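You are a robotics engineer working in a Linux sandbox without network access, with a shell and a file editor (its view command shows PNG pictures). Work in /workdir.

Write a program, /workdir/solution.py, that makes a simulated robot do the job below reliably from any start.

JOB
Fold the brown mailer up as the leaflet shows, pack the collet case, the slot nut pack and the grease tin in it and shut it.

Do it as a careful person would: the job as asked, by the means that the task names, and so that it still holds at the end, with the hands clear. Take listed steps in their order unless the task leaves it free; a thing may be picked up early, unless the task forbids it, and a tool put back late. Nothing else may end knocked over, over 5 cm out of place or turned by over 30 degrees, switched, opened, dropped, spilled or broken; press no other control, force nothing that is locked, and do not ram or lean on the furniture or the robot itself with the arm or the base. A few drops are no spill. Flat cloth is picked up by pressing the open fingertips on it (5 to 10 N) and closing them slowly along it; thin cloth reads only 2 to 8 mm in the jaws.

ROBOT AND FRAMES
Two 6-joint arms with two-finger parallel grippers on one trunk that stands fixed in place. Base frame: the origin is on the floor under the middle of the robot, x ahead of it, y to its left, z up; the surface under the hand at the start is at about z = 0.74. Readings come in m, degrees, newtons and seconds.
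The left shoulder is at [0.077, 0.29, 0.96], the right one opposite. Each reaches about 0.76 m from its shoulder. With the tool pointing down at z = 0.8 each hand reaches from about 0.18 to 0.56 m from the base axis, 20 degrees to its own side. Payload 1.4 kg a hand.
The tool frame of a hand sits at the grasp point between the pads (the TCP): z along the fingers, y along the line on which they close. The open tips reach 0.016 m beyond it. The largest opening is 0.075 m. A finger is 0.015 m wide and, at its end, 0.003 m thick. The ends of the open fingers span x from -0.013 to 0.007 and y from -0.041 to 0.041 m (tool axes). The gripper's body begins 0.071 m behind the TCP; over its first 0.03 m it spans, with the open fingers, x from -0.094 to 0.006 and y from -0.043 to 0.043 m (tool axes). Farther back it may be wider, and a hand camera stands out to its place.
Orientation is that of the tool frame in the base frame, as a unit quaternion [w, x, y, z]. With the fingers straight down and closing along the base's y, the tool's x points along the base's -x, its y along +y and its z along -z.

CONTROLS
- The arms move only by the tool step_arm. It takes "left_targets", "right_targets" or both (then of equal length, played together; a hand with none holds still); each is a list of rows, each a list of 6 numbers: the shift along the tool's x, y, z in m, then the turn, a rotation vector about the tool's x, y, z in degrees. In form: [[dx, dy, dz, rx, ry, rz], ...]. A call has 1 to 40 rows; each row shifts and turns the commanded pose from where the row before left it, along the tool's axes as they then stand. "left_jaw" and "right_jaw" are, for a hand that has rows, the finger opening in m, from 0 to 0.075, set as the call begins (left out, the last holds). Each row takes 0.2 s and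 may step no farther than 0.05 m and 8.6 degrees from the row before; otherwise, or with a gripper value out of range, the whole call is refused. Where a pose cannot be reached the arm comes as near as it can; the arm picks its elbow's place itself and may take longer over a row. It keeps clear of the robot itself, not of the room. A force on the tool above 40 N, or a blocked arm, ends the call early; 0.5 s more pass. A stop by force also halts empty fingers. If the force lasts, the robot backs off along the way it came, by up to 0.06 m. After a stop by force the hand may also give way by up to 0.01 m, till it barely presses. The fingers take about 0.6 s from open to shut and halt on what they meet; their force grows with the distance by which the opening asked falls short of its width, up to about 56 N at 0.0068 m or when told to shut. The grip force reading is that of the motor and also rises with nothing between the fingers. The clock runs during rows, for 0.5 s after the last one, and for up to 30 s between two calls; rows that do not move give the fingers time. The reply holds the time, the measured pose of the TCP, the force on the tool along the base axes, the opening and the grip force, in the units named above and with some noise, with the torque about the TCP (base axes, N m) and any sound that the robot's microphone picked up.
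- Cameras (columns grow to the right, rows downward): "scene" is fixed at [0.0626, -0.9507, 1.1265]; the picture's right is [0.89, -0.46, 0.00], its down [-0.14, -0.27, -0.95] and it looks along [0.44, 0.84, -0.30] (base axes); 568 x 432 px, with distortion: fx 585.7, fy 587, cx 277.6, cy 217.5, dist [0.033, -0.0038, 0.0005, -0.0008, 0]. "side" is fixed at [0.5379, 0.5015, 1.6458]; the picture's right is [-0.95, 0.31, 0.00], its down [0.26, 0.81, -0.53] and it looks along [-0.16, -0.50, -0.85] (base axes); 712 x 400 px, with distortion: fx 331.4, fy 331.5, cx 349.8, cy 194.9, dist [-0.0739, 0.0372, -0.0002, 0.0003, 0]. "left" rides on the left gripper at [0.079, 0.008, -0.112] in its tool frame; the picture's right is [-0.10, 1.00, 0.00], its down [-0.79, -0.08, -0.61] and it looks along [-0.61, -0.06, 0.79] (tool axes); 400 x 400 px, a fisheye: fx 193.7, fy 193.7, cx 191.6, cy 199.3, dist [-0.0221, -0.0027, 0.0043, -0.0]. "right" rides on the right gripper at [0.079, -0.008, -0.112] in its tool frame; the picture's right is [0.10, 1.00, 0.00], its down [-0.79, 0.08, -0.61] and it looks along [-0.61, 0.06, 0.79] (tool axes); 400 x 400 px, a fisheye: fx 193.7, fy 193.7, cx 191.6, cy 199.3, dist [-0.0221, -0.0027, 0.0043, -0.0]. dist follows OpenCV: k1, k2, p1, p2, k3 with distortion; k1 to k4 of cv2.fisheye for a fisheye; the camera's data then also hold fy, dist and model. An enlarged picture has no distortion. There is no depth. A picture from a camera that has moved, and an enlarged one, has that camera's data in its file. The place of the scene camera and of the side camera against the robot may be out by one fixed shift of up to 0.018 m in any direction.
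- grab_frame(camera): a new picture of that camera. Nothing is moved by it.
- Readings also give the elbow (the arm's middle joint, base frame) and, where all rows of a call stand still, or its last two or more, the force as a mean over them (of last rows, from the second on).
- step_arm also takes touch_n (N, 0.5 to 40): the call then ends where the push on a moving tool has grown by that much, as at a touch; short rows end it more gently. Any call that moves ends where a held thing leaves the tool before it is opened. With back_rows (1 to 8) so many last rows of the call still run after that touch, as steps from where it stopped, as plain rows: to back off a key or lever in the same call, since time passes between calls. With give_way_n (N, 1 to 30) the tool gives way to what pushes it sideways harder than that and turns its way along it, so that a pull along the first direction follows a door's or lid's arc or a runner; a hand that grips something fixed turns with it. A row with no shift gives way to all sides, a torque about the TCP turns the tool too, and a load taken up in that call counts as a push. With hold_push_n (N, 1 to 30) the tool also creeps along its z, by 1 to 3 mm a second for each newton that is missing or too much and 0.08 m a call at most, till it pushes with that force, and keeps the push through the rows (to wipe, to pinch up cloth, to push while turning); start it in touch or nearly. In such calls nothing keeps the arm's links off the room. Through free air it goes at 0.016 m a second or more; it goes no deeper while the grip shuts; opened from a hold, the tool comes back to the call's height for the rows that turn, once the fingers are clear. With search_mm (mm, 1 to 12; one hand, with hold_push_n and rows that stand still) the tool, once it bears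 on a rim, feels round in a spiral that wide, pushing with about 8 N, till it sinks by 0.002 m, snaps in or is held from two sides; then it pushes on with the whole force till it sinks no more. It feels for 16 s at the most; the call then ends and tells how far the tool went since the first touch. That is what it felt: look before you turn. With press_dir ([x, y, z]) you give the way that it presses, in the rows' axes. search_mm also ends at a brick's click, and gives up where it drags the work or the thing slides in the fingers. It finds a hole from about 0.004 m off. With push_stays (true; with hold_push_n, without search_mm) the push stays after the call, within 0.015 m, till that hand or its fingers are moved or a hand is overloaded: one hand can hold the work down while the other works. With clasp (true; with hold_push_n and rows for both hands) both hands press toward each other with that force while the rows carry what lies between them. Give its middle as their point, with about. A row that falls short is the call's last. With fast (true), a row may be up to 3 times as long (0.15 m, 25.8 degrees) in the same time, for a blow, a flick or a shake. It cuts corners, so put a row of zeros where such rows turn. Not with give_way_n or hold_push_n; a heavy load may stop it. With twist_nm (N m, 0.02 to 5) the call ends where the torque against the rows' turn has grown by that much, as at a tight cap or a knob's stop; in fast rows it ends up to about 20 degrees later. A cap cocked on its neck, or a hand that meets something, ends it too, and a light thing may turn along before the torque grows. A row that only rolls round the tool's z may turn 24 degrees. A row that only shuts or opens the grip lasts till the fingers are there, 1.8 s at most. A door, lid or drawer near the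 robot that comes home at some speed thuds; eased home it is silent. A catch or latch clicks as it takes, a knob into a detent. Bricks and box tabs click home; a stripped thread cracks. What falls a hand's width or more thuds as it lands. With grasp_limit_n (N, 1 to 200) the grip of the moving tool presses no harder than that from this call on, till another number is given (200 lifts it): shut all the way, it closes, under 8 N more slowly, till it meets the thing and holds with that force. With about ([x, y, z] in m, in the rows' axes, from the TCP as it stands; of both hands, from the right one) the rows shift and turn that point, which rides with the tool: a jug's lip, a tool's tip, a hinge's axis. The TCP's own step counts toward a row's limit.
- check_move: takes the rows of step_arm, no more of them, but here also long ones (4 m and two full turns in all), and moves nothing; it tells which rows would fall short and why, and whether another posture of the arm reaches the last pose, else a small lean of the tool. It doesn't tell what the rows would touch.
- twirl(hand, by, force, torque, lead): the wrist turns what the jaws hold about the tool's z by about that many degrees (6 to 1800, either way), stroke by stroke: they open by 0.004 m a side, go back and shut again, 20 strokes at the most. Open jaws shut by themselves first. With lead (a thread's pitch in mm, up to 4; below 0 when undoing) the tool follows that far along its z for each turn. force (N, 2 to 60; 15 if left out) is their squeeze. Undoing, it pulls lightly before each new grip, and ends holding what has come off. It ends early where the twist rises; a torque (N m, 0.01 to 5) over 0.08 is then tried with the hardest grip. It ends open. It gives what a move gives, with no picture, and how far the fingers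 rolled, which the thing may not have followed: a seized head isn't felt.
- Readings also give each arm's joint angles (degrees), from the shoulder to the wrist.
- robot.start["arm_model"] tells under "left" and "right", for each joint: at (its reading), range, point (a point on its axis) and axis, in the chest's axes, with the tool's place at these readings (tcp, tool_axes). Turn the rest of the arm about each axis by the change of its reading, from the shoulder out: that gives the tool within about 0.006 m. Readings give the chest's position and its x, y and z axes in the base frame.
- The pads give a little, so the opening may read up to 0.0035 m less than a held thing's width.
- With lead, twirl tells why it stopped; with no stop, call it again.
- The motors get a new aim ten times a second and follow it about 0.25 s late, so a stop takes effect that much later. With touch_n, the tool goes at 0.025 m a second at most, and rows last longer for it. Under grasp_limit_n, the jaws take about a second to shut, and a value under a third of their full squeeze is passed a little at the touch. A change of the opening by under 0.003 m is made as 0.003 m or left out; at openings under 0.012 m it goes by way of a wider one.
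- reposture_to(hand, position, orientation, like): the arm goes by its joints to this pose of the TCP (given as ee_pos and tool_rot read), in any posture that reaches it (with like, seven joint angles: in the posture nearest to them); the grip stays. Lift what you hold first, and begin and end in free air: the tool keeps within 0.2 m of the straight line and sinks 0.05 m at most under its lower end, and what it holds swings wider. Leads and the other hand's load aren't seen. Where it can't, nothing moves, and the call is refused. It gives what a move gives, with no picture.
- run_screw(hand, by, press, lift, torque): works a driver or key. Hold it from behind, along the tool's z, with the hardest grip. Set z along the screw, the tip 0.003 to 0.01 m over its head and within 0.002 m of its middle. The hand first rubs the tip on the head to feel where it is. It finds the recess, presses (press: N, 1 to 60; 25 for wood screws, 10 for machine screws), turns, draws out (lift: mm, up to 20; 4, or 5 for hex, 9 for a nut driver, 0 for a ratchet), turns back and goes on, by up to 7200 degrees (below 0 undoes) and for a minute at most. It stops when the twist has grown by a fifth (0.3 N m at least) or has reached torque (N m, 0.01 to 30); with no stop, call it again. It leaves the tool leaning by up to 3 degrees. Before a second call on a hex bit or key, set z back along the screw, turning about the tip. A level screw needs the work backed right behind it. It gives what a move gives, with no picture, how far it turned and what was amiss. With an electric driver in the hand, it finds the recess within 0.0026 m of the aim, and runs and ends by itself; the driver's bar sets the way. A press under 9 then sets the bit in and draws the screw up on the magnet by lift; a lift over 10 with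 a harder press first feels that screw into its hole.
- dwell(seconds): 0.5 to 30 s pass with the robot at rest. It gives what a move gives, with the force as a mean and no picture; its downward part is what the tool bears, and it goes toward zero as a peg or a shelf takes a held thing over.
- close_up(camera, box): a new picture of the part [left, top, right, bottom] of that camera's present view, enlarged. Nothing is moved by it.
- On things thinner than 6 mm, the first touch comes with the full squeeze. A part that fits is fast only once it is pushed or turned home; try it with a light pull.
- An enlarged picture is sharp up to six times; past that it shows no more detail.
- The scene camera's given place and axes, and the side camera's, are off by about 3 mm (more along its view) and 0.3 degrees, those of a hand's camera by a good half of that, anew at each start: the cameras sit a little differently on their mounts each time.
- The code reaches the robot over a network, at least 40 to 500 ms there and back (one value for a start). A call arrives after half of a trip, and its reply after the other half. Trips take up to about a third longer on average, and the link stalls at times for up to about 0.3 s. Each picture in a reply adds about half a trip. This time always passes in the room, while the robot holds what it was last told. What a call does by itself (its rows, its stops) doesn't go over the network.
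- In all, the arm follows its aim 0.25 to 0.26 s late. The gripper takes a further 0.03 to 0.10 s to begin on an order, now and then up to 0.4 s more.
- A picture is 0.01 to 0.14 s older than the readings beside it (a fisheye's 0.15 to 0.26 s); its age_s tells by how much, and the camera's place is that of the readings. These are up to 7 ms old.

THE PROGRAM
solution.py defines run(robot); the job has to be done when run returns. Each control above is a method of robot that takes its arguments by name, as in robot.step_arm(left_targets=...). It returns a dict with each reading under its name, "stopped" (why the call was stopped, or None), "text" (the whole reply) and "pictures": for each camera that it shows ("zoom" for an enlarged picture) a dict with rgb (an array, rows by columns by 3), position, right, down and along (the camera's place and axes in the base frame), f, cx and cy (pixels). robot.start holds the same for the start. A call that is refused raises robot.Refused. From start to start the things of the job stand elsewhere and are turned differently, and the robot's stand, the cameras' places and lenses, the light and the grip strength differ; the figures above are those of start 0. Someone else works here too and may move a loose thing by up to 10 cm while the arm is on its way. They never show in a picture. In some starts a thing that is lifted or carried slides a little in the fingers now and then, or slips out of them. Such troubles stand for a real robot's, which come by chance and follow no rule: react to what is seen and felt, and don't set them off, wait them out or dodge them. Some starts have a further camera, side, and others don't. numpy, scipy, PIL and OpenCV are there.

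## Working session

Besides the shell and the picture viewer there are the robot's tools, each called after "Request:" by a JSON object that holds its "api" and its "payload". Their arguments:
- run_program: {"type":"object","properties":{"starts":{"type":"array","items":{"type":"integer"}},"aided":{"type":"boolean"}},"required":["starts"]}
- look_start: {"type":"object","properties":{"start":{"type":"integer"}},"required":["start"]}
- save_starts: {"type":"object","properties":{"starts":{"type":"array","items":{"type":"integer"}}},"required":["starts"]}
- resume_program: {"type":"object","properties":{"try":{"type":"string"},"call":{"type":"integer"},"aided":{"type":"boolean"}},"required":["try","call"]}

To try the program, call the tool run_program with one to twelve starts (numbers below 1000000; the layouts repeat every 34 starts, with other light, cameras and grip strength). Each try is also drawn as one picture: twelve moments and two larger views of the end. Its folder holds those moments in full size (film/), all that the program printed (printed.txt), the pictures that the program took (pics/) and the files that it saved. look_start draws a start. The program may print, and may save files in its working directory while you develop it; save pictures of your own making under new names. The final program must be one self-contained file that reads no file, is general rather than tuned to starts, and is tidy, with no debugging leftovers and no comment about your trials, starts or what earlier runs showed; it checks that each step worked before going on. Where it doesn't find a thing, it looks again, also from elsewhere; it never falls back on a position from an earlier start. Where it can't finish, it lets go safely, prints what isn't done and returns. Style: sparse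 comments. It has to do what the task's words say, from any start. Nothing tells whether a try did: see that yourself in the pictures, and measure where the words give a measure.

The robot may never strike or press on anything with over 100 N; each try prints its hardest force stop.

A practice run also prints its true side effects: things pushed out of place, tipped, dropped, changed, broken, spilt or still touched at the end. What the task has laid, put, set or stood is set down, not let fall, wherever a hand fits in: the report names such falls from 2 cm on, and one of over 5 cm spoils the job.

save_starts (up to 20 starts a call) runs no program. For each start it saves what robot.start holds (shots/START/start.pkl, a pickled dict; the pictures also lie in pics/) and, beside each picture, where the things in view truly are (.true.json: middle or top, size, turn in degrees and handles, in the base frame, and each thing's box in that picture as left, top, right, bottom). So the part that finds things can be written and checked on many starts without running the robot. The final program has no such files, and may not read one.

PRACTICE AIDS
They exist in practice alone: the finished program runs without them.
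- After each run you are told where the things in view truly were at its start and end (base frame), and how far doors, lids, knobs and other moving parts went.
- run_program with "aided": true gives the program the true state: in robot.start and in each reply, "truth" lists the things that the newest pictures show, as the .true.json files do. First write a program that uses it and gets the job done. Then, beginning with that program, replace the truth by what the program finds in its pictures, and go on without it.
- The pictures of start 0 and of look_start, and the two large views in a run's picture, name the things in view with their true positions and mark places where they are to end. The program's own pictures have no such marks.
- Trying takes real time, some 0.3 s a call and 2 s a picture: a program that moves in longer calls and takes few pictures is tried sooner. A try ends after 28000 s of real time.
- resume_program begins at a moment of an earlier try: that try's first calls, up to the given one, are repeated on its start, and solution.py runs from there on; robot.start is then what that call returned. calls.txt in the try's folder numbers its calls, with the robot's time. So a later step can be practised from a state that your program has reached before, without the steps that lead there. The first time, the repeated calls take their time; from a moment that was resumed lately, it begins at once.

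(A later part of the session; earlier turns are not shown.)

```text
truly, parts that move: brown mailer left inner wall turns from 90 (shut) to 0 (open) degrees: 0 at the start, -0.1 to 106.6 on the way, 85.7 at the end; brown mailer left front ear turns from 90 (shut) to 0 (open) degrees: -0 at the start, -5 to 142.6 on the way, 89.5 at the end; brown mailer left wall top turns from 90 (shut) to 0 (open) degrees: 0 at the start, -0.2 to 98.6 on the way, 93.5 at the end; brown mailer left outer wall turns from 90 (shut) to 0 (open) degrees: -0 at the start, -4.8 to 90.7 on the way, 89.5 at the end; brown mailer left back ear turns from 90 (shut) to 0 (open) degrees: 0 at the start, -4.4 to 135.6 on the way, 89.5 at the end; brown mailer front wall turns from 90 (shut) to 0 (open) degrees: 0 at the start, 0 to 139.2 on the way, 89.1 at the end; brown mailer right front ear turns from 90 (shut) to 0 (open) degrees: -0 at the start, -9.4 to 141.1 on the way, 89.5 at the end; brown mailer back wall turns from 90 (shut) to 0 (open) degrees: -0 at the start, -0 to 91.5 on the way, 91.4 at the end
The mailer is folded, packed and shut.

start 718: the program ran to its end; ended at 1195 s after 1192 calls; force stops 1, the hardest at 40 N; side effects: none; picture: runs/190_start718/film.png
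truly, at the start (base frame, m): brown mailer middle [0.405, 0.03, 0.741], turned 28.0 degrees; collet case middle [0.373, -0.226, 0.75], turned 2.0 degrees; brown mailer inside top [0.403, 0.033, 0.743], turned 28.0 degrees; slot nut pack middle [0.225, -0.219, 0.751], turned 157.0 degrees; grease tin middle [0.267, 0.38, 0.749], turned -174.0 degrees; brown mailer lid middle [0.33, 0.17, 0.741], turned to -0.0 degrees (shut 90.0, open 0.0); brown mailer left front ear middle [0.342, -0.093, 0.741], turned to -0.0 degrees (shut 90.0, open 0.0); brown mailer left lid wing middle [0.24, 0.124, 0.741], turned to 0.0 degrees (shut 90.0, open 0.0); brown mailer tuck flap middle [0.294, 0.237, 0.741], turned to -0.0 degrees (shut 90.0, open 0.0); brown mailer back wall middle [0.367, 0.101, 0.741], turned to -0.0 degrees (shut 90.0, open 0.0); brown mailer left inner wall middle [0.246, -0.054, 0.741], turned to 0.0 degrees (shut 90.0, open 0.0); brown mailer left wall top middle [0.272, -0.041, 0.741], turned to 0.0 degrees (shut 90.0, open 0.0); brown mailer left outer wall middle [0.299, -0.027, 0.741], turned to -0.0 degrees (shut 90.0, open 0.0); brown mailer left back ear middle [0.267, 0.046, 0.741], turned to 0.0 degrees (shut 90.0, open 0.0); brown mailer right lid wing middle [0.419, 0.219, 0.741], turned to 0.0 degrees (shut 90.0, open 0.0); brown mailer right back ear middle [0.468, 0.153, 0.741], turned to 0.0 degrees (shut 90.0, open 0.0)
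truly, at the end (base frame, m): brown mailer middle [0.405, 0.043, 0.741], turned -91.0 degrees; collet case middle [0.399, -0.007, 0.753], turned -1.0 degrees; brown mailer inside top [0.409, 0.043, 0.743], turned -91.0 degrees; slot nut pack middle [0.402, 0.097, 0.754], turned 179.0 degrees; grease tin middle [0.182, 0.41, 0.749], turned -176.0 degrees; brown mailer left lid wing middle [0.459, 0.144, 0.848], turned to 2.6 degrees (shut 90.0, open 0.0); brown mailer left wall top middle [0.406, 0.133, 0.794], turned to 93.7 degrees (shut 90.0, open 0.0); leaflet middle [0.505, -0.482, 0.873], turned -90.0 degrees; brown mailer left front ear middle [0.375, 0.134, 0.767], turned to 89.5 degrees (shut 90.0, open 0.0); brown mailer left outer wall middle [0.406, 0.137, 0.768], turned to 89.5 degrees (shut 90.0, open 0.0); brown mailer left inner wall middle [0.406, 0.13, 0.768], turned to 85.5 degrees (shut 90.0, open 0.0); brown mailer left back ear middle [0.436, 0.133, 0.767], turned to 89.5 degrees (shut 90.0, open 0.0); brown mailer tuck flap middle [0.459, 0.043, 0.922], turned to 0.2 degrees (shut 90.0, open 0.0); brown mailer right lid wing middle [0.458, -0.059, 0.848], turned to 0.9 degrees (shut 90.0, open 0.0); brown mailer lid middle [0.459, 0.043, 0.847], turned to 0.5 degrees (shut 90.0, open 0.0); brown mailer front wall middle [0.351, 0.044, 0.768], turned to 89.5 degrees (shut 90.0, open 0.0)
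truly, parts that move: brown mailer lid turns from 90 (shut) to 0 (open) degrees: -0 at the start, -0.8 to 7.1 on the way, 0.5 at the end; brown mailer left front ear turns from 90 (shut) to 0 (open) degrees: -0 at the start, -3.6 to 145.7 on the way, 89.5 at the end; brown mailer left lid wing turns from 90 (shut) to 0 (open) degrees: 0 at the start, -7.1 to 34.2 on the way, 2.6 at the end; brown mailer tuck flap turns from 90 (shut) to 0 (open) degrees: -0 at the start, -0 to 0.3 on the way, 0.2 at the end; brown mailer back wall turns from 90 (shut) to 0 (open) degrees: -0 at the start, -0.1 to 89.5 on the way, 89.5 at the end; brown mailer left inner wall turns from 90 (shut) to 0 (open) degrees: 0 at the start, -0.2 to 108.4 on the way, 85.5 at the end; brown mailer left wall top turns from 90 (shut) to 0 (open) degrees: 0 at the start, -0.3 to 98.7 on the way, 93.7 at the end; brown mailer left outer wall turns from 90 (shut) to 0 (open) degrees: -0 at the start, -3.4 to 90.7 on the way, 89.5 at the end
rolling a side wall in: stopped in row 6 (right hand): the force on the tool passed its limit at 40 N (the readings are from after the stop); the commanded pose is now the measured one
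picking up the grease tin: a pose is out of reach
picking up the grease tin: a pose is out of reach
picking up the grease tin: a pose is out of reach
packing the grease tin: the grease tin is out of reach
picking up the grease tin: a pose is out of reach
picking up the grease tin: a pose is out of reach
packing the grease tin: the grease tin is out of reach
picking up the grease tin: a pose is out of reach
picking up the grease tin: a pose is out of reach
packing the grease tin: the grease tin is out of reach
picking up the grease tin: a pose is out of reach
picking up the grease tin: a pose is out of reach
packing the grease tin: the grease tin is out of reach
picking up the grease tin: a pose is out of reach
picking up the grease tin: a pose is out of reach
packing the grease tin: the grease tin is out of reach
picking up the grease tin: a pose is out of reach
picking up the grease tin: a pose is out of reach
packing the grease tin: the grease tin is out of reach
picking up the grease tin: a pose is out of reach
picking up the grease tin: a pose is out of reach
packing the grease tin: the grease tin is out of reach
Stopped: the grease tin is not in the mailer. Not done: packing the things, shutting the lid.

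start 719: the program ran to its end; ended at 1191 s after 862 calls; force stops 0; side effects: none; picture: runs/190_start719/film.png
truly, at the start (base frame, m): brown mailer middle [0.312, 0.102, 0.741], turned -85.0 degrees; collet case middle [0.511, -0.063, 0.75], turned 64.0 degrees; brown mailer inside top [0.316, 0.103, 0.743], turned -85.0 degrees; slot nut pack middle [0.349, -0.186, 0.751], turned -162.0 degrees; grease tin middle [0.267, 0.401, 0.749], turned 10.0 degrees; brown mailer right inner wall middle [0.327, -0.076, 0.741], turned to 0.0 degrees (shut 90.0, open 0.0); brown mailer right wall top middle [0.325, -0.047, 0.741], turned to 0.0 degrees (shut 90.0, open 0.0); brown mailer left back ear middle [0.381, 0.222, 0.741], turned to 0.0 degrees (shut 90.0, open 0.0); brown mailer right outer wall middle [0.322, -0.017, 0.741], turned to -0.0 degrees (shut 90.0, open 0.0); brown mailer left wall top middle [0.299, 0.251, 0.741], turned to 0.0 degrees (shut 90.0, open 0.0); brown mailer left outer wall middle [0.302, 0.222, 0.741], turned to -0.0 degrees (shut 90.0, open 0.0); brown mailer left inner wall middle [0.297, 0.281, 0.741], turned to 0.0 degrees (shut 90.0, open 0.0); brown mailer left lid wing middle [0.463, 0.217, 0.741], turned to 0.0 degrees (shut 90.0, open 0.0); brown mailer right back ear middle [0.4, -0.004, 0.741], turned to 0.0 degrees (shut 90.0, open 0.0); brown mailer right front ear middle [0.243, -0.018, 0.741], turned to -0.0 degrees (shut 90.0, open 0.0); brown mailer back wall middle [0.392, 0.109, 0.741], turned to -0.0 degrees (shut 90.0, open 0.0)
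truly, at the end (base frame, m): brown mailer middle [0.402, 0.033, 0.741], turned -90.0 degrees; collet case middle [0.4, -0.021, 0.753], turned -177.0 degrees; slot nut pack middle [0.397, 0.087, 0.754], turned 179.0 degrees; grease tin middle [0.392, 0.034, 0.752], turned -70.0 degrees; leaflet middle [0.552, -0.366, 0.873], turned -93.0 degrees; brown mailer left wall top middle [0.403, 0.123, 0.794], turned to 92.9 degrees (shut 90.0, open 0.0); brown mailer left front ear middle [0.372, 0.123, 0.767], turned to 89.5 degrees (shut 90.0, open 0.0); brown mailer left outer wall middle [0.403, 0.126, 0.768], turned to 89.5 degrees (shut 90.0, open 0.0); brown mailer left lid wing middle [0.403, 0.115, 0.773], turned to 88.7 degrees (shut 90.0, open 0.0); brown mailer left inner wall middle [0.403, 0.119, 0.768], turned to 86.3 degrees (shut 90.0, open 0.0); brown mailer left back ear middle [0.433, 0.123, 0.766], turned to 89.5 degrees (shut 90.0, open 0.0); brown mailer right wall top middle [0.402, -0.058, 0.794], turned to 93.7 degrees (shut 90.0, open 0.0); brown mailer right front ear middle [0.371, -0.057, 0.767], turned to 89.5 degrees (shut 90.0, open 0.0); brown mailer right outer wall middle [0.402, -0.061, 0.768], turned to 89.5 degrees (shut 90.0, open 0.0); brown mailer right inner wall middle [0.402, -0.054, 0.768], turned to 85.6 degrees (shut 90.0, open 0.0); brown mailer lid middle [0.403, 0.033, 0.792], turned to 91.1 degrees (shut 90.0, open 0.0)
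truly, parts that move: brown mailer right inner wall turns from 90 (shut) to 0 (open) degrees: 0 at the start, -0.5 to 109.2 on the way, 85.6 at the end; brown mailer right wall top turns from 90 (shut) to 0 (open) degrees: 0 at the start, -0.6 to 94.9 on the way, 93.7 at the end; brown mailer left back ear turns from 90 (shut) to 0 (open) degrees: 0 at the start, -3.7 to 131.9 on the way, 89.5 at the end; brown mailer right outer wall turns from 90 (shut) to 0 (open) degrees: -0 at the start, -0.2 to 90.5 on the way, 89.5 at the end; brown mailer left wall top turns from 90 (shut) to 0 (open) degrees: 0 at the start, -0.6 to 98.7 on the way, 92.9 at the end; brown mailer left outer wall turns from 90 (shut) to 0 (open) degrees: -0 at the start, -1.9 to 90.7 on the way, 89.5 at the end; brown mailer left inner wall turns from 90 (shut) to 0 (open) degrees: 0 at the start, -0.5 to 109.7 on the way, 86.3 at the end; brown mailer left lid wing turns from 90 (shut) to 0 (open) degrees: 0 at the start, -7.4 to 91.2 on the way, 88.7 at the end
The mailer is folded, packed and shut.

start 720: the program ran to its end; ended at 1452 s after 868 calls; force stops 0; side effects: none; picture: runs/190_start720/film.png
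truly, at the start (base frame, m): brown mailer middle [0.261, -0.083, 0.741], turned -70.0 degrees; collet case middle [0.414, -0.29, 0.75], turned -52.0 degrees; brown mailer inside top [0.265, -0.081, 0.743], turned -70.0 degrees; slot nut pack middle [0.319, -0.429, 0.751], turned -125.0 degrees; grease tin middle [0.32, 0.252, 0.749], turned -158.0 degrees; brown mailer left back ear middle [0.296, 0.051, 0.741], turned to 0.0 degrees (shut 90.0, open 0.0); brown mailer left outer wall middle [0.22, 0.03, 0.741], turned to -0.0 degrees (shut 90.0, open 0.0); brown mailer left wall top middle [0.209, 0.058, 0.741], turned to 0.0 degrees (shut 90.0, open 0.0); brown mailer left inner wall middle [0.199, 0.086, 0.741], turned to 0.0 degrees (shut 90.0, open 0.0); brown mailer back wall middle [0.337, -0.055, 0.741], turned to -0.0 degrees (shut 90.0, open 0.0); brown mailer left lid wing middle [0.377, 0.067, 0.741], turned to 0.0 degrees (shut 90.0, open 0.0); brown mailer left front ear middle [0.147, -0.003, 0.741], turned to -0.0 degrees (shut 90.0, open 0.0); brown mailer lid middle [0.411, -0.028, 0.741], turned to -0.0 degrees (shut 90.0, open 0.0); brown mailer front wall middle [0.185, -0.11, 0.741], turned to 0.0 degrees (shut 90.0, open 0.0); brown mailer right inner wall middle [0.322, -0.251, 0.741], turned to 0.0 degrees (shut 90.0, open 0.0); brown mailer right wall top middle [0.312, -0.224, 0.741], turned to 0.0 degrees (shut 90.0, open 0.0)
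truly, at the end (base frame, m): brown mailer middle [0.403, 0.026, 0.741], turned -90.0 degrees; collet case middle [0.403, -0.027, 0.753], turned 6.0 degrees; slot nut pack middle [0.396, 0.079, 0.754], turned 179.0 degrees; grease tin middle [0.394, 0.027, 0.752], turned -106.0 degrees; brown mailer left wall top middle [0.404, 0.116, 0.794], turned to 93.5 degrees (shut 90.0, open 0.0); brown mailer left outer wall middle [0.404, 0.119, 0.768], turned to 89.5 degrees (shut 90.0, open 0.0); brown mailer left lid wing middle [0.404, 0.108, 0.773], turned to 88.7 degrees (shut 90.0, open 0.0); brown mailer left inner wall middle [0.404, 0.112, 0.768], turned to 85.7 degrees (shut 90.0, open 0.0); brown mailer left back ear middle [0.433, 0.116, 0.766], turned to 89.5 degrees (shut 90.0, open 0.0); brown mailer right wall top middle [0.403, -0.064, 0.794], turned to 93.5 degrees (shut 90.0, open 0.0); brown mailer right front ear middle [0.372, -0.064, 0.767], turned to 89.5 degrees (shut 90.0, open 0.0); brown mailer right outer wall middle [0.403, -0.068, 0.768], turned to 89.5 degrees (shut 90.0, open 0.0); leaflet middle [0.526, -0.573, 0.873], turned -87.0 degrees; brown mailer lid middle [0.404, 0.026, 0.792], turned to 91.1 degrees (shut 90.0, open 0.0); brown mailer front wall middle [0.349, 0.026, 0.768], turned to 89.1 degrees (shut 90.0, open 0.0); brown mailer right inner wall middle [0.403, -0.06, 0.768], turned to 85.7 degrees (shut 90.0, open 0.0)
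truly, parts that move: brown mailer left back ear turns from 90 (shut) to 0 (open) degrees: 0 at the start, -4.5 to 135.2 on the way, 89.5 at the end; brown mailer left outer wall turns from 90 (shut) to 0 (open) degrees: -0 at the start, -1.3 to 90.5 on the way, 89.5 at the end; brown mailer left wall top turns from 90 (shut) to 0 (open) degrees: 0 at the start, 0 to 98.6 on the way, 93.5 at the end; brown mailer left inner wall turns from 90 (shut) to 0 (open) degrees: 0 at the start, 0 to 104.2 on the way, 85.7 at the end; brown mailer back wall turns from 90 (shut) to 0 (open) degrees: -0 at the start, -0 to 91.5 on the way, 91.4 at the end; brown mailer left lid wing turns from 90 (shut) to 0 (open) degrees: 0 at the start, -5.1 to 91.7 on the way, 88.7 at the end; brown mailer left front ear turns from 90 (shut) to 0 (open) degrees: -0 at the start, -4.9 to 149 on the way, 89.5 at the end; brown mailer lid turns from 90 (shut) to 0 (open) degrees: -0 at the start, -1.8 to 91.1 on the way, 91.1 at the end
raising the front wall: the finger slips off the edge
The mailer is folded, packed and shut.

start 721: the program ran to its end; ended at 978 s after 885 calls; force stops 0; side effects: none; picture: runs/190_start721/film.png
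truly, at the start (base frame, m): brown mailer middle [0.259, 0.145, 0.741], turned -93.0 degrees; collet case middle [0.298, -0.142, 0.75], turned 0.0 degrees; brown mailer inside top [0.263, 0.145, 0.743], turned -93.0 degrees; slot nut pack middle [0.473, -0.068, 0.751], turned -118.0 degrees; grease tin middle [0.419, 0.348, 0.749], turned -87.0 degrees; brown mailer left back ear middle [0.344, 0.254, 0.741], turned to 0.0 degrees (shut 90.0, open 0.0); brown mailer left outer wall middle [0.265, 0.265, 0.741], turned to -0.0 degrees (shut 90.0, open 0.0); brown mailer left wall top middle [0.267, 0.295, 0.741], turned to 0.0 degrees (shut 90.0, open 0.0); brown mailer left inner wall middle [0.268, 0.324, 0.741], turned to 0.0 degrees (shut 90.0, open 0.0); brown mailer back wall middle [0.34, 0.141, 0.741], turned to -0.0 degrees (shut 90.0, open 0.0); brown mailer left lid wing middle [0.425, 0.238, 0.741], turned to 0.0 degrees (shut 90.0, open 0.0); brown mailer right inner wall middle [0.25, -0.034, 0.741], turned to 0.0 degrees (shut 90.0, open 0.0); brown mailer right wall top middle [0.251, -0.004, 0.741], turned to 0.0 degrees (shut 90.0, open 0.0); brown mailer left front ear middle [0.186, 0.263, 0.741], turned to -0.0 degrees (shut 90.0, open 0.0); brown mailer right outer wall middle [0.253, 0.025, 0.741], turned to -0.0 degrees (shut 90.0, open 0.0); brown mailer lid middle [0.418, 0.137, 0.741], turned to -0.0 degrees (shut 90.0, open 0.0)
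truly, at the end (base frame, m): brown mailer middle [0.414, 0.022, 0.741], turned -89.0 degrees; collet case middle [0.412, -0.03, 0.753], turned -179.0 degrees; brown mailer inside top [0.418, 0.023, 0.743], turned -89.0 degrees; slot nut pack middle [0.409, 0.078, 0.754], turned 176.0 degrees; grease tin middle [0.403, 0.026, 0.752], turned -85.0 degrees; brown mailer left wall top middle [0.413, 0.113, 0.794], turned to 93.5 degrees (shut 90.0, open 0.0); leaflet middle [0.546, -0.435, 0.873], turned -90.0 degrees; brown mailer left outer wall middle [0.413, 0.116, 0.768], turned to 89.5 degrees (shut 90.0, open 0.0); brown mailer left lid wing middle [0.413, 0.105, 0.773], turned to 88.7 degrees (shut 90.0, open 0.0); brown mailer left inner wall middle [0.413, 0.109, 0.768], turned to 85.8 degrees (shut 90.0, open 0.0); brown mailer left back ear middle [0.443, 0.113, 0.766], turned to 89.5 degrees (shut 90.0, open 0.0); brown mailer right wall top middle [0.415, -0.068, 0.794], turned to 93.3 degrees (shut 90.0, open 0.0); brown mailer right outer wall middle [0.415, -0.071, 0.768], turned to 89.5 degrees (shut 90.0, open 0.0); brown mailer right inner wall middle [0.415, -0.064, 0.768], turned to 85.9 degrees (shut 90.0, open 0.0); brown mailer right lid wing middle [0.415, -0.06, 0.773], turned to 88.8 degrees (shut 90.0, open 0.0); brown mailer lid middle [0.414, 0.022, 0.792], turned to 91.2 degrees (shut 90.0, open 0.0)
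truly, parts that move: brown mailer left back ear turns from 90 (shut) to 0 (open) degrees: 0 at the start, -4.2 to 136.2 on the way, 89.5 at the end; brown mailer left outer wall turns from 90 (shut) to 0 (open) degrees: -0 at the start, -0.8 to 90.7 on the way, 89.5 at the end; brown mailer left wall top turns from 90 (shut) to 0 (open) degrees: 0 at the start, -0.4 to 98.6 on the way, 93.5 at the end; brown mailer left inner wall turns from 90 (shut) to 0 (open) degrees: 0 at the start, -0.3 to 104.7 on the way, 85.8 at the end; brown mailer back wall turns from 90 (shut) to 0 (open) degrees: -0 at the start, -0 to 91.5 on the way, 91.3 at the end; brown mailer left lid wing turns from 90 (shut) to 0 (open) degrees: 0 at the start, -6.1 to 89.1 on the way, 88.7 at the end; brown mailer right inner wall turns from 90 (shut) to 0 (open) degrees: 0 at the start, -0.2 to 109.9 on the way, 85.9 at the end; brown mailer right wall top turns from 90 (shut) to 0 (open) degrees: 0 at the start, -0.1 to 95 on the way, 93.3 at the end
The mailer is folded, packed and shut.

start 722: the program ran to its end; ended at 1349 s after 1156 calls; force stops 0; side effects: none; picture: runs/190_start722/film.png
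truly, at the start (base frame, m): brown mailer middle [0.318, 0.165, 0.741], turned 171.0 degrees; collet case middle [0.482, 0.022, 0.75], turned -100.0 degrees; brown mailer inside top [0.318, 0.161, 0.743], turned 171.0 degrees; slot nut pack middle [0.361, -0.258, 0.751], turned 118.0 degrees; grease tin middle [0.405, 0.39, 0.749], turned -63.0 degrees; brown mailer lid middle [0.294, 0.007, 0.741], turned to -0.0 degrees (shut 90.0, open 0.0); brown mailer tuck flap middle [0.282, -0.067, 0.741], turned to -0.0 degrees (shut 90.0, open 0.0); brown mailer front wall middle [0.33, 0.244, 0.741], turned to 0.0 degrees (shut 90.0, open 0.0); brown mailer right lid wing middle [0.194, 0.022, 0.741], turned to 0.0 degrees (shut 90.0, open 0.0); brown mailer back wall middle [0.306, 0.085, 0.741], turned to -0.0 degrees (shut 90.0, open 0.0); brown mailer left front ear middle [0.442, 0.226, 0.741], turned to -0.0 degrees (shut 90.0, open 0.0); brown mailer left lid wing middle [0.394, -0.009, 0.741], turned to 0.0 degrees (shut 90.0, open 0.0); brown mailer right back ear middle [0.194, 0.104, 0.741], turned to 0.0 degrees (shut 90.0, open 0.0); brown mailer right front ear middle [0.218, 0.26, 0.741], turned to -0.0 degrees (shut 90.0, open 0.0); brown mailer left back ear middle [0.418, 0.069, 0.741], turned to 0.0 degrees (shut 90.0, open 0.0); brown mailer left outer wall middle [0.437, 0.146, 0.741], turned to -0.0 degrees (shut 90.0, open 0.0)
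truly, at the end (base frame, m): brown mailer middle [0.394, 0.058, 0.741], turned -87.0 degrees; collet case middle [0.389, -0.001, 0.753], turned 2.0 degrees; brown mailer inside top [0.398, 0.058, 0.743], turned -87.0 degrees; slot nut pack middle [0.378, 0.111, 0.754], turned -179.0 degrees; leaflet middle [0.515, -0.388, 0.873], turned -93.0 degrees; brown mailer left wall top middle [0.389, 0.148, 0.794], turned to 93.1 degrees (shut 90.0, open 0.0); brown mailer left front ear middle [0.359, 0.147, 0.767], turned to 89.5 degrees (shut 90.0, open 0.0); brown mailer left outer wall middle [0.389, 0.152, 0.768], turned to 89.5 degrees (shut 90.0, open 0.0); brown mailer left lid wing middle [0.39, 0.141, 0.773], turned to 88.7 degrees (shut 90.0, open 0.0); brown mailer left inner wall middle [0.39, 0.145, 0.768], turned to 86.1 degrees (shut 90.0, open 0.0); brown mailer left back ear middle [0.419, 0.15, 0.766], turned to 89.5 degrees (shut 90.0, open 0.0); brown mailer lid middle [0.395, 0.058, 0.792], turned to 91.1 degrees (shut 90.0, open 0.0); brown mailer front wall middle [0.34, 0.055, 0.768], turned to 89.1 degrees (shut 90.0, open 0.0); brown mailer tuck flap middle [0.343, 0.055, 0.767], turned to 88.4 degrees (shut 90.0, open 0.0); brown mailer right wall top middle [0.399, -0.032, 0.794], turned to 93.2 degrees (shut 90.0, open 0.0); brown mailer back wall middle [0.448, 0.061, 0.768], turned to 91.4 degrees (shut 90.0, open 0.0)
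truly, parts that move: brown mailer lid turns from 90 (shut) to 0 (open) degrees: -0 at the start, -0.5 to 91.1 on the way, 91.1 at the end; brown mailer tuck flap turns from 90 (shut) to 0 (open) degrees: -0 at the start, -0.2 to 139.8 on the way, 88.4 at the end; brown mailer front wall turns from 90 (shut) to 0 (open) degrees: 0 at the start, -0.1 to 139.4 on the way, 89.1 at the end; brown mailer right lid wing turns from 90 (shut) to 0 (open) degrees: 0 at the start, -1.2 to 92 on the way, 88.7 at the end; brown mailer back wall turns from 90 (shut) to 0 (open) degrees: -0 at the start, -0 to 91.5 on the way, 91.4 at the end; brown mailer left front ear turns from 90 (shut) to 0 (open) degrees: -0 at the start, -5 to 150 on the way, 89.5 at the end; brown mailer left lid wing turns from 90 (shut) to 0 (open) degrees: 0 at the start, -6.2 to 90.3 on the way, 88.7 at the end; brown mailer right back ear turns from 90 (shut) to 0 (open) degrees: 0 at the start, -1.3 to 134.5 on the way, 89.5 at the end
bringing the mailer into place: a finger slips off the edge
bringing the mailer into place: a finger slips off the edge
bringing the mailer into place: a finger slips off the edge
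picking up the grease tin: it has moved
The mailer is folded, packed and shut.

start 723: the program ran to its end; ended at 1169 s after 813 calls; force stops 0; side effects: none; picture: runs/190_start723/film.png
truly, at the start (base frame, m): brown mailer middle [0.358, 0.008, 0.741], turned -91.0 degrees; collet case middle [0.331, -0.247, 0.75], turned 106.0 degrees; brown mailer inside top [0.362, 0.008, 0.743], turned -91.0 degrees; slot nut pack middle [0.457, -0.354, 0.751], turned -76.0 degrees; grease tin middle [0.347, 0.286, 0.749], turned -118.0 degrees; brown mailer left outer wall middle [0.361, 0.128, 0.741], turned to -0.0 degrees (shut 90.0, open 0.0); brown mailer left front ear middle [0.281, 0.123, 0.741], turned to -0.0 degrees (shut 90.0, open 0.0); brown mailer left wall top middle [0.361, 0.158, 0.741], turned to 0.0 degrees (shut 90.0, open 0.0); brown mailer front wall middle [0.278, 0.01, 0.741], turned to 0.0 degrees (shut 90.0, open 0.0); brown mailer right inner wall middle [0.354, -0.171, 0.741], turned to 0.0 degrees (shut 90.0, open 0.0); brown mailer left inner wall middle [0.362, 0.187, 0.741], turned to 0.0 degrees (shut 90.0, open 0.0); brown mailer left back ear middle [0.44, 0.12, 0.741], turned to 0.0 degrees (shut 90.0, open 0.0); brown mailer right wall top middle [0.354, -0.142, 0.741], turned to 0.0 degrees (shut 90.0, open 0.0); brown mailer back wall middle [0.438, 0.006, 0.741], turned to -0.0 degrees (shut 90.0, open 0.0); brown mailer right outer wall middle [0.355, -0.112, 0.741], turned to -0.0 degrees (shut 90.0, open 0.0); brown mailer right front ear middle [0.276, -0.104, 0.741], turned to -0.0 degrees (shut 90.0, open 0.0)
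truly, at the end (base frame, m): brown mailer middle [0.408, 0.032, 0.741], turned -86.0 degrees; collet case middle [0.406, -0.022, 0.753], turned -176.0 degrees; brown mailer inside top [0.412, 0.032, 0.743], turned -86.0 degrees; slot nut pack middle [0.396, 0.085, 0.754], turned 3.0 degrees; grease tin middle [0.394, 0.033, 0.752], turned -109.0 degrees; brown mailer left wall top middle [0.401, 0.122, 0.794], turned to 93.6 degrees (shut 90.0, open 0.0); brown mailer left front ear middle [0.37, 0.12, 0.767], turned to 89.5 degrees (shut 90.0, open 0.0); brown mailer left outer wall middle [0.401, 0.125, 0.768], turned to 89.5 degrees (shut 90.0, open 0.0); brown mailer left lid wing middle [0.402, 0.114, 0.773], turned to 88.7 degrees (shut 90.0, open 0.0); brown mailer left inner wall middle [0.402, 0.118, 0.768], turned to 85.6 degrees (shut 90.0, open 0.0); brown mailer left back ear middle [0.431, 0.124, 0.766], turned to 89.5 degrees (shut 90.0, open 0.0); brown mailer right wall top middle [0.414, -0.058, 0.794], turned to 93.5 degrees (shut 90.0, open 0.0); brown mailer right front ear middle [0.383, -0.06, 0.767], turned to 89.5 degrees (shut 90.0, open 0.0); brown mailer right outer wall middle [0.414, -0.062, 0.768], turned to 89.5 degrees (shut 90.0, open 0.0); brown mailer right inner wall middle [0.414, -0.054, 0.768], turned to 85.7 degrees (shut 90.0, open 0.0); brown mailer right lid wing middle [0.414, -0.05, 0.773], turned to 88.7 degrees (shut 90.0, open 0.0)
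truly, parts that move: brown mailer left outer wall turns from 90 (shut) to 0 (open) degrees: -0 at the start, -5.1 to 90.5 on the way, 89.5 at the end; brown mailer left front ear turns from 90 (shut) to 0 (open) degrees: -0 at the start, -5.9 to 144.8 on the way, 89.5 at the end; brown mailer left wall top turns from 90 (shut) to 0 (open) degrees: 0 at the start, -0.4 to 98.6 on the way, 93.6 at the end; brown mailer front wall turns from 90 (shut) to 0 (open) degrees: 0 at the start, 0 to 139.6 on the way, 89.1 at the end; brown mailer right inner wall turns from 90 (shut) to 0 (open) degrees: 0 at the start, -0.2 to 109.5 on the way, 85.7 at the end; brown mailer left inner wall turns from 90 (shut) to 0 (open) degrees: 0 at the start, -0.3 to 100.6 on the way, 85.6 at the end; brown mailer left back ear turns from 90 (shut) to 0 (open) degrees: 0 at the start, -4.2 to 134.2 on the way, 89.5 at the end; brown mailer right wall top turns from 90 (shut) to 0 (open) degrees: 0 at the start, -0.1 to 95 on the way, 93.5 at the end
raising the back wall: the finger slips off the edge
The mailer is folded, packed and shut.

start 724: the program ran to its end; ended at 1330 s after 898 calls; force stops 0; side effects: none; picture: runs/190_start724/film.png
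truly, at the start (base frame, m): brown mailer middle [0.462, 0.123, 0.741], turned 64.0 degrees; collet case middle [0.329, -0.218, 0.75], turned -178.0 degrees; brown mailer inside top [0.458, 0.125, 0.743], turned 64.0 degrees; slot nut pack middle [0.427, -0.278, 0.751], turned 33.0 degrees; grease tin middle [0.36, 0.404, 0.749], turned 18.0 degrees; brown mailer left inner wall middle [0.384, -0.038, 0.741], turned to 0.0 degrees (shut 90.0, open 0.0); brown mailer left lid wing middle [0.273, 0.102, 0.741], turned to 0.0 degrees (shut 90.0, open 0.0); brown mailer lid middle [0.318, 0.192, 0.741], turned to -0.0 degrees (shut 90.0, open 0.0); brown mailer back wall middle [0.389, 0.158, 0.741], turned to -0.0 degrees (shut 90.0, open 0.0); brown mailer left wall top middle [0.396, -0.012, 0.741], turned to 0.0 degrees (shut 90.0, open 0.0); brown mailer left back ear middle [0.341, 0.055, 0.741], turned to 0.0 degrees (shut 90.0, open 0.0); brown mailer tuck flap middle [0.25, 0.225, 0.741], turned to -0.0 degrees (shut 90.0, open 0.0); brown mailer left outer wall middle [0.409, 0.015, 0.741], turned to -0.0 degrees (shut 90.0, open 0.0); brown mailer right lid wing middle [0.361, 0.284, 0.741], turned to 0.0 degrees (shut 90.0, open 0.0); brown mailer left front ear middle [0.483, -0.014, 0.741], turned to -0.0 degrees (shut 90.0, open 0.0); brown mailer right back ear middle [0.44, 0.259, 0.741], turned to 0.0 degrees (shut 90.0, open 0.0)
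truly, at the end (base frame, m): brown mailer middle [0.404, 0.034, 0.741], turned -90.0 degrees; collet case middle [0.4, -0.018, 0.753], turned 179.0 degrees; brown mailer inside top [0.408, 0.034, 0.743], turned -90.0 degrees; grease tin middle [0.394, 0.038, 0.752], turned 18.0 degrees; brown mailer left wall top middle [0.404, 0.124, 0.794], turned to 93.5 degrees (shut 90.0, open 0.0); brown mailer left front ear middle [0.373, 0.124, 0.767], turned to 89.5 degrees (shut 90.0, open 0.0); brown mailer left outer wall middle [0.404, 0.127, 0.768], turned to 89.5 degrees (shut 90.0, open 0.0); brown mailer left lid wing middle [0.404, 0.116, 0.773], turned to 88.7 degrees (shut 90.0, open 0.0); brown mailer left inner wall middle [0.404, 0.12, 0.768], turned to 85.8 degrees (shut 90.0, open 0.0); brown mailer left back ear middle [0.434, 0.124, 0.766], turned to 89.5 degrees (shut 90.0, open 0.0); leaflet middle [0.589, -0.382, 0.873], turned -91.0 degrees; brown mailer right wall top middle [0.404, -0.056, 0.794], turned to 93.3 degrees (shut 90.0, open 0.0); brown mailer right front ear middle [0.373, -0.056, 0.767], turned to 89.5 degrees (shut 90.0, open 0.0); brown mailer right outer wall middle [0.404, -0.06, 0.768], turned to 89.5 degrees (shut 90.0, open 0.0); brown mailer lid middle [0.404, 0.034, 0.792], turned to 91.2 degrees (shut 90.0, open 0.0); brown mailer right inner wall middle [0.404, -0.053, 0.768], turned to 85.9 degrees (shut 90.0, open 0.0)
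truly, parts that move: brown mailer left inner wall turns from 90 (shut) to 0 (open) degrees: 0 at the start, 0 to 102.7 on the way, 85.8 at the end; brown mailer left lid wing turns from 90 (shut) to 0 (open) degrees: 0 at the start, -6.7 to 92.1 on the way, 88.7 at the end; brown mailer lid turns from 90 (shut) to 0 (open) degrees: -0 at the start, -1.1 to 91.2 on the way, 91.2 at the end; brown mailer back wall turns from 90 (shut) to 0 (open) degrees: -0 at the start, -0.1 to 91.5 on the way, 91.3 at the end; brown mailer left wall top turns from 90 (shut) to 0 (open) degrees: 0 at the start, 0 to 98.6 on the way, 93.5 at the end; brown mailer left back ear turns from 90 (shut) to 0 (open) degrees: 0 at the start, -4.6 to 136.4 on the way, 89.5 at the end; brown mailer tuck flap turns from 90 (shut) to 0 (open) degrees: -0 at the start, -0 to 135.9 on the way, 88.3 at the end; brown mailer left outer wall turns from 90 (shut) to 0 (open) degrees: -0 at the start, -0.8 to 90.7 on the way, 89.5 at the end
The mailer is folded, packed and shut.

start 725: the program ran to its end; ended at 1359 s after 844 calls; force stops 0; side effects: none; picture: runs/190_start725/film.png
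truly, at the start (base frame, m): brown mailer middle [0.483, -0.013, 0.741], turned 4.0 degrees; collet case middle [0.341, -0.343, 0.75], turned -128.0 degrees; brown mailer inside top [0.483, -0.009, 0.743], turned 4.0 degrees; slot nut pack middle [0.43, -0.34, 0.751], turned 120.0 degrees; grease tin middle [0.393, 0.303, 0.749], turned 60.0 degrees; brown mailer left front ear middle [0.375, -0.099, 0.741], turned to -0.0 degrees (shut 90.0, open 0.0); brown mailer left wall top middle [0.334, -0.022, 0.741], turned to -0.0 degrees (shut 90.0, open 0.0); brown mailer left outer wall middle [0.364, -0.02, 0.741], turned to -0.0 degrees (shut 90.0, open 0.0); brown mailer left inner wall middle [0.305, -0.024, 0.741], turned to -0.0 degrees (shut 90.0, open 0.0); brown mailer front wall middle [0.488, -0.093, 0.741], turned to 0.0 degrees (shut 90.0, open 0.0); brown mailer left back ear middle [0.365, 0.059, 0.741], turned to 0.0 degrees (shut 90.0, open 0.0); brown mailer right front ear middle [0.602, -0.084, 0.741], turned to -0.0 degrees (shut 90.0, open 0.0); brown mailer back wall middle [0.478, 0.068, 0.741], turned to -0.0 degrees (shut 90.0, open 0.0); brown mailer tuck flap middle [0.469, 0.222, 0.741], turned to -0.0 degrees (shut 90.0, open 0.0); door lever middle [0.706, 0.561, 1.021], turned to -0.0 degrees (shut 0.0, open 40.0); brown mailer right outer wall middle [0.603, -0.005, 0.741], turned to -0.0 degrees (shut 90.0, open 0.0)
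truly, at the end (base frame, m): brown mailer middle [0.392, 0.029, 0.741], turned -88.0 degrees; collet case middle [0.392, -0.029, 0.753], turned 178.0 degrees; brown mailer inside top [0.396, 0.029, 0.743], turned -88.0 degrees; slot nut pack middle [0.384, 0.08, 0.754], turned -179.0 degrees; grease tin middle [0.38, 0.028, 0.752], turned 62.0 degrees; brown mailer left wall top middle [0.389, 0.119, 0.794], turned to 93.1 degrees (shut 90.0, open 0.0); brown mailer left front ear middle [0.358, 0.118, 0.767], turned to 89.5 degrees (shut 90.0, open 0.0); brown mailer left outer wall middle [0.389, 0.123, 0.768], turned to 89.5 degrees (shut 90.0, open 0.0); brown mailer left lid wing middle [0.389, 0.111, 0.773], turned to 88.7 degrees (shut 90.0, open 0.0); brown mailer left inner wall middle [0.389, 0.115, 0.768], turned to 86.1 degrees (shut 90.0, open 0.0); brown mailer left back ear middle [0.419, 0.12, 0.766], turned to 89.5 degrees (shut 90.0, open 0.0); brown mailer right wall top middle [0.396, -0.061, 0.794], turned to 93.5 degrees (shut 90.0, open 0.0); brown mailer right front ear middle [0.365, -0.062, 0.767], turned to 89.5 degrees (shut 90.0, open 0.0); brown mailer right outer wall middle [0.396, -0.064, 0.768], turned to 89.5 degrees (shut 90.0, open 0.0); brown mailer right inner wall middle [0.396, -0.057, 0.768], turned to 85.7 degrees (shut 90.0, open 0.0); brown mailer lid middle [0.393, 0.029, 0.792], turned to 91.2 degrees (shut 90.0, open 0.0)
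truly, parts that move: brown mailer left front ear turns from 90 (shut) to 0 (open) degrees: -0 at the start, -5.1 to 142 on the way, 89.5 at the end; brown mailer left wall top turns from 90 (shut) to 0 (open) degrees: -0 at the start, -0 to 98.7 on the way, 93.1 at the end; brown mailer left outer wall turns from 90 (shut) to 0 (open) degrees: -0 at the start, -3.7 to 90.5 on the way, 89.5 at the end; brown mailer left inner wall turns from 90 (shut) to 0 (open) degrees: -0 at the start, -0 to 104.4 on the way, 86.1 at the end; brown mailer front wall turns from 90 (shut) to 0 (open) degrees: 0 at the start, -0.1 to 139.5 on the way, 89.1 at the end; brown mailer left back ear turns from 90 (shut) to 0 (open) degrees: 0 at the start, -4.7 to 136.4 on the way, 89.5 at the end; brown mailer right front ear turns from 90 (shut) to 0 (open) degrees: -0 at the start, -10.1 to 141.9 on the way, 89.5 at the end; brown mailer back wall turns from 90 (shut) to 0 (open) degrees: -0 at the start, -0.1 to 91.5 on the way, 91.4 at the end
bringing the mailer into place: a finger slips off the edge
bringing the mailer into place: a finger slips off the edge
The mailer is folded, packed and shut.

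start 726: the program ran to its end; ended at 1316 s after 889 calls; force stops 0; side effects: none; picture: runs/190_start726/film.png
truly, at the start (base frame, m): brown mailer middle [0.456, 0.07, 0.741], turned -55.0 degrees; collet case middle [0.56, -0.201, 0.75], turned 151.0 degrees; brown mailer inside top [0.459, 0.073, 0.743], turned -55.0 degrees; slot nut pack middle [0.517, -0.304, 0.751], turned -126.0 degrees; grease tin middle [0.515, 0.345, 0.749], turned -48.0 degrees; brown mailer right front ear middle [0.457, -0.068, 0.741], turned to -0.0 degrees (shut 90.0, open 0.0); brown mailer front wall middle [0.391, 0.024, 0.741], turned to 0.0 degrees (shut 90.0, open 0.0); brown mailer left front ear middle [0.326, 0.117, 0.741], turned to -0.0 degrees (shut 90.0, open 0.0); brown mailer right outer wall middle [0.525, -0.028, 0.741], turned to -0.0 degrees (shut 90.0, open 0.0); brown mailer right wall top middle [0.543, -0.052, 0.741], turned to 0.0 degrees (shut 90.0, open 0.0); brown mailer right inner wall middle [0.56, -0.076, 0.741], turned to 0.0 degrees (shut 90.0, open 0.0); brown mailer left outer wall middle [0.387, 0.168, 0.741], turned to -0.0 degrees (shut 90.0, open 0.0); brown mailer right back ear middle [0.586, 0.023, 0.741], turned to 0.0 degrees (shut 90.0, open 0.0); brown mailer left wall top middle [0.37, 0.193, 0.741], turned to 0.0 degrees (shut 90.0, open 0.0); brown mailer back wall middle [0.522, 0.117, 0.741], turned to -0.0 degrees (shut 90.0, open 0.0); brown mailer left inner wall middle [0.353, 0.217, 0.741], turned to 0.0 degrees (shut 90.0, open 0.0)
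truly, at the end (base frame, m): brown mailer middle [0.394, 0.029, 0.741], turned -89.0 degrees; collet case middle [0.393, -0.022, 0.753], turned -178.0 degrees; brown mailer inside top [0.398, 0.029, 0.743], turned -89.0 degrees; slot nut pack middle [0.388, 0.086, 0.754], turned -179.0 degrees; grease tin middle [0.382, 0.033, 0.752], turned -47.0 degrees; brown mailer left wall top middle [0.392, 0.12, 0.794], turned to 93.6 degrees (shut 90.0, open 0.0); brown mailer left front ear middle [0.361, 0.119, 0.767], turned to 89.5 degrees (shut 90.0, open 0.0); brown mailer left outer wall middle [0.392, 0.123, 0.768], turned to 89.5 degrees (shut 90.0, open 0.0); brown mailer left lid wing middle [0.393, 0.112, 0.773], turned to 88.7 degrees (shut 90.0, open 0.0); brown mailer left inner wall middle [0.392, 0.116, 0.768], turned to 85.7 degrees (shut 90.0, open 0.0); brown mailer left back ear middle [0.422, 0.12, 0.766], turned to 89.5 degrees (shut 90.0, open 0.0); brown mailer right wall top middle [0.396, -0.061, 0.794], turned to 93.4 degrees (shut 90.0, open 0.0); brown mailer right front ear middle [0.365, -0.061, 0.767], turned to 89.5 degrees (shut 90.0, open 0.0); brown mailer right outer wall middle [0.396, -0.064, 0.768], turned to 89.5 degrees (shut 90.0, open 0.0); brown mailer right inner wall middle [0.396, -0.057, 0.768], turned to 85.8 degrees (shut 90.0, open 0.0); brown mailer right lid wing middle [0.396, -0.053, 0.773], turned to 88.7 degrees (shut 90.0, open 0.0)
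truly, parts that move: brown mailer right front ear turns from 90 (shut) to 0 (open) degrees: -0 at the start, -9.6 to 143 on the way, 89.5 at the end; brown mailer front wall turns from 90 (shut) to 0 (open) degrees: 0 at the start, 0 to 139.3 on the way, 89.1 at the end; brown mailer left front ear turns from 90 (shut) to 0 (open) degrees: -0 at the start, -5.2 to 142.9 on the way, 89.5 at the end; brown mailer right outer wall turns from 90 (shut) to 0 (open) degrees: -0 at the start, -0.3 to 90.5 on the way, 89.5 at the end; brown mailer right wall top turns from 90 (shut) to 0 (open) degrees: 0 at the start, -0.3 to 95 on the way, 93.4 at the end; brown mailer right inner wall turns from 90 (shut) to 0 (open) degrees: 0 at the start, -0.1 to 109.8 on the way, 85.8 at the end; brown mailer left outer wall turns from 90 (shut) to 0 (open) degrees: -0 at the start, -3.5 to 90.5 on the way, 89.5 at the end; brown mailer right back ear turns from 90 (shut) to 0 (open) degrees: 0 at the start, -1.1 to 134.4 on the way, 89.5 at the end
carrying the collet case: stopped in row 9 (right hand): the held thing left the tool; the commanded pose is now the measured one
shutting the lid: a pose is out of reach
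The mailer is folded, packed and shut.
```

```bash
cd /workdir && cmp solution.py tmp/final_190.py && echo same && ls runs | tail -15 && cat runs/190_start718/printed.txt && wc -l src/*.py solution.py
```

```text
same
189_start2
189_start25
189_start6
190_start716
190_start717
190_start718
190_start719
190_start720
190_start721
190_start722
190_start723
190_start724
190_start725
190_start726
190_start749
rolling a side wall in: stopped in row 6 (right hand): the force on the tool passed its limit at 40 N (the readings are from after the stop); the commanded pose is now the measured one
picking up the grease tin: a pose is out of reach
picking up the grease tin: a pose is out of reach
picking up the grease tin: a pose is out of reach
packing the grease tin: the grease tin is out of reach
picking up the grease tin: a pose is out of reach
picking up the grease tin: a pose is out of reach
packing the grease tin: the grease tin is out of reach
picking up the grease tin: a pose is out of reach
picking up the grease tin: a pose is out of reach
packing the grease tin: the grease tin is out of reach
picking up the grease tin: a pose is out of reach
picking up the grease tin: a pose is out of reach
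packing the grease tin: the grease tin is out of reach
picking up the grease tin: a pose is out of reach
picking up the grease tin: a pose is out of reach
packing the grease tin: the grease tin is out of reach
picking up the grease tin: a pose is out of reach
picking up the grease tin: a pose is out of reach
packing the grease tin: the grease tin is out of reach
picking up the grease tin: a pose is out of reach
picking up the grease tin: a pose is out of reach
packing the grease tin: the grease tin is out of reach
Stopped: the grease tin is not in the mailer. Not done: packing the things, shutting the lid.
   156 src/a_geom.py
    49 src/b_model.py
   255 src/c_robot.py
   355 src/d_vision.py
   223 src/e_job.py
   372 src/f_move.py
   465 src/g_fold.py
    66 src/h_pack.py
   140 src/i_close.py
    23 src/j_main.py
  2056 solution.py
  4160 total
```

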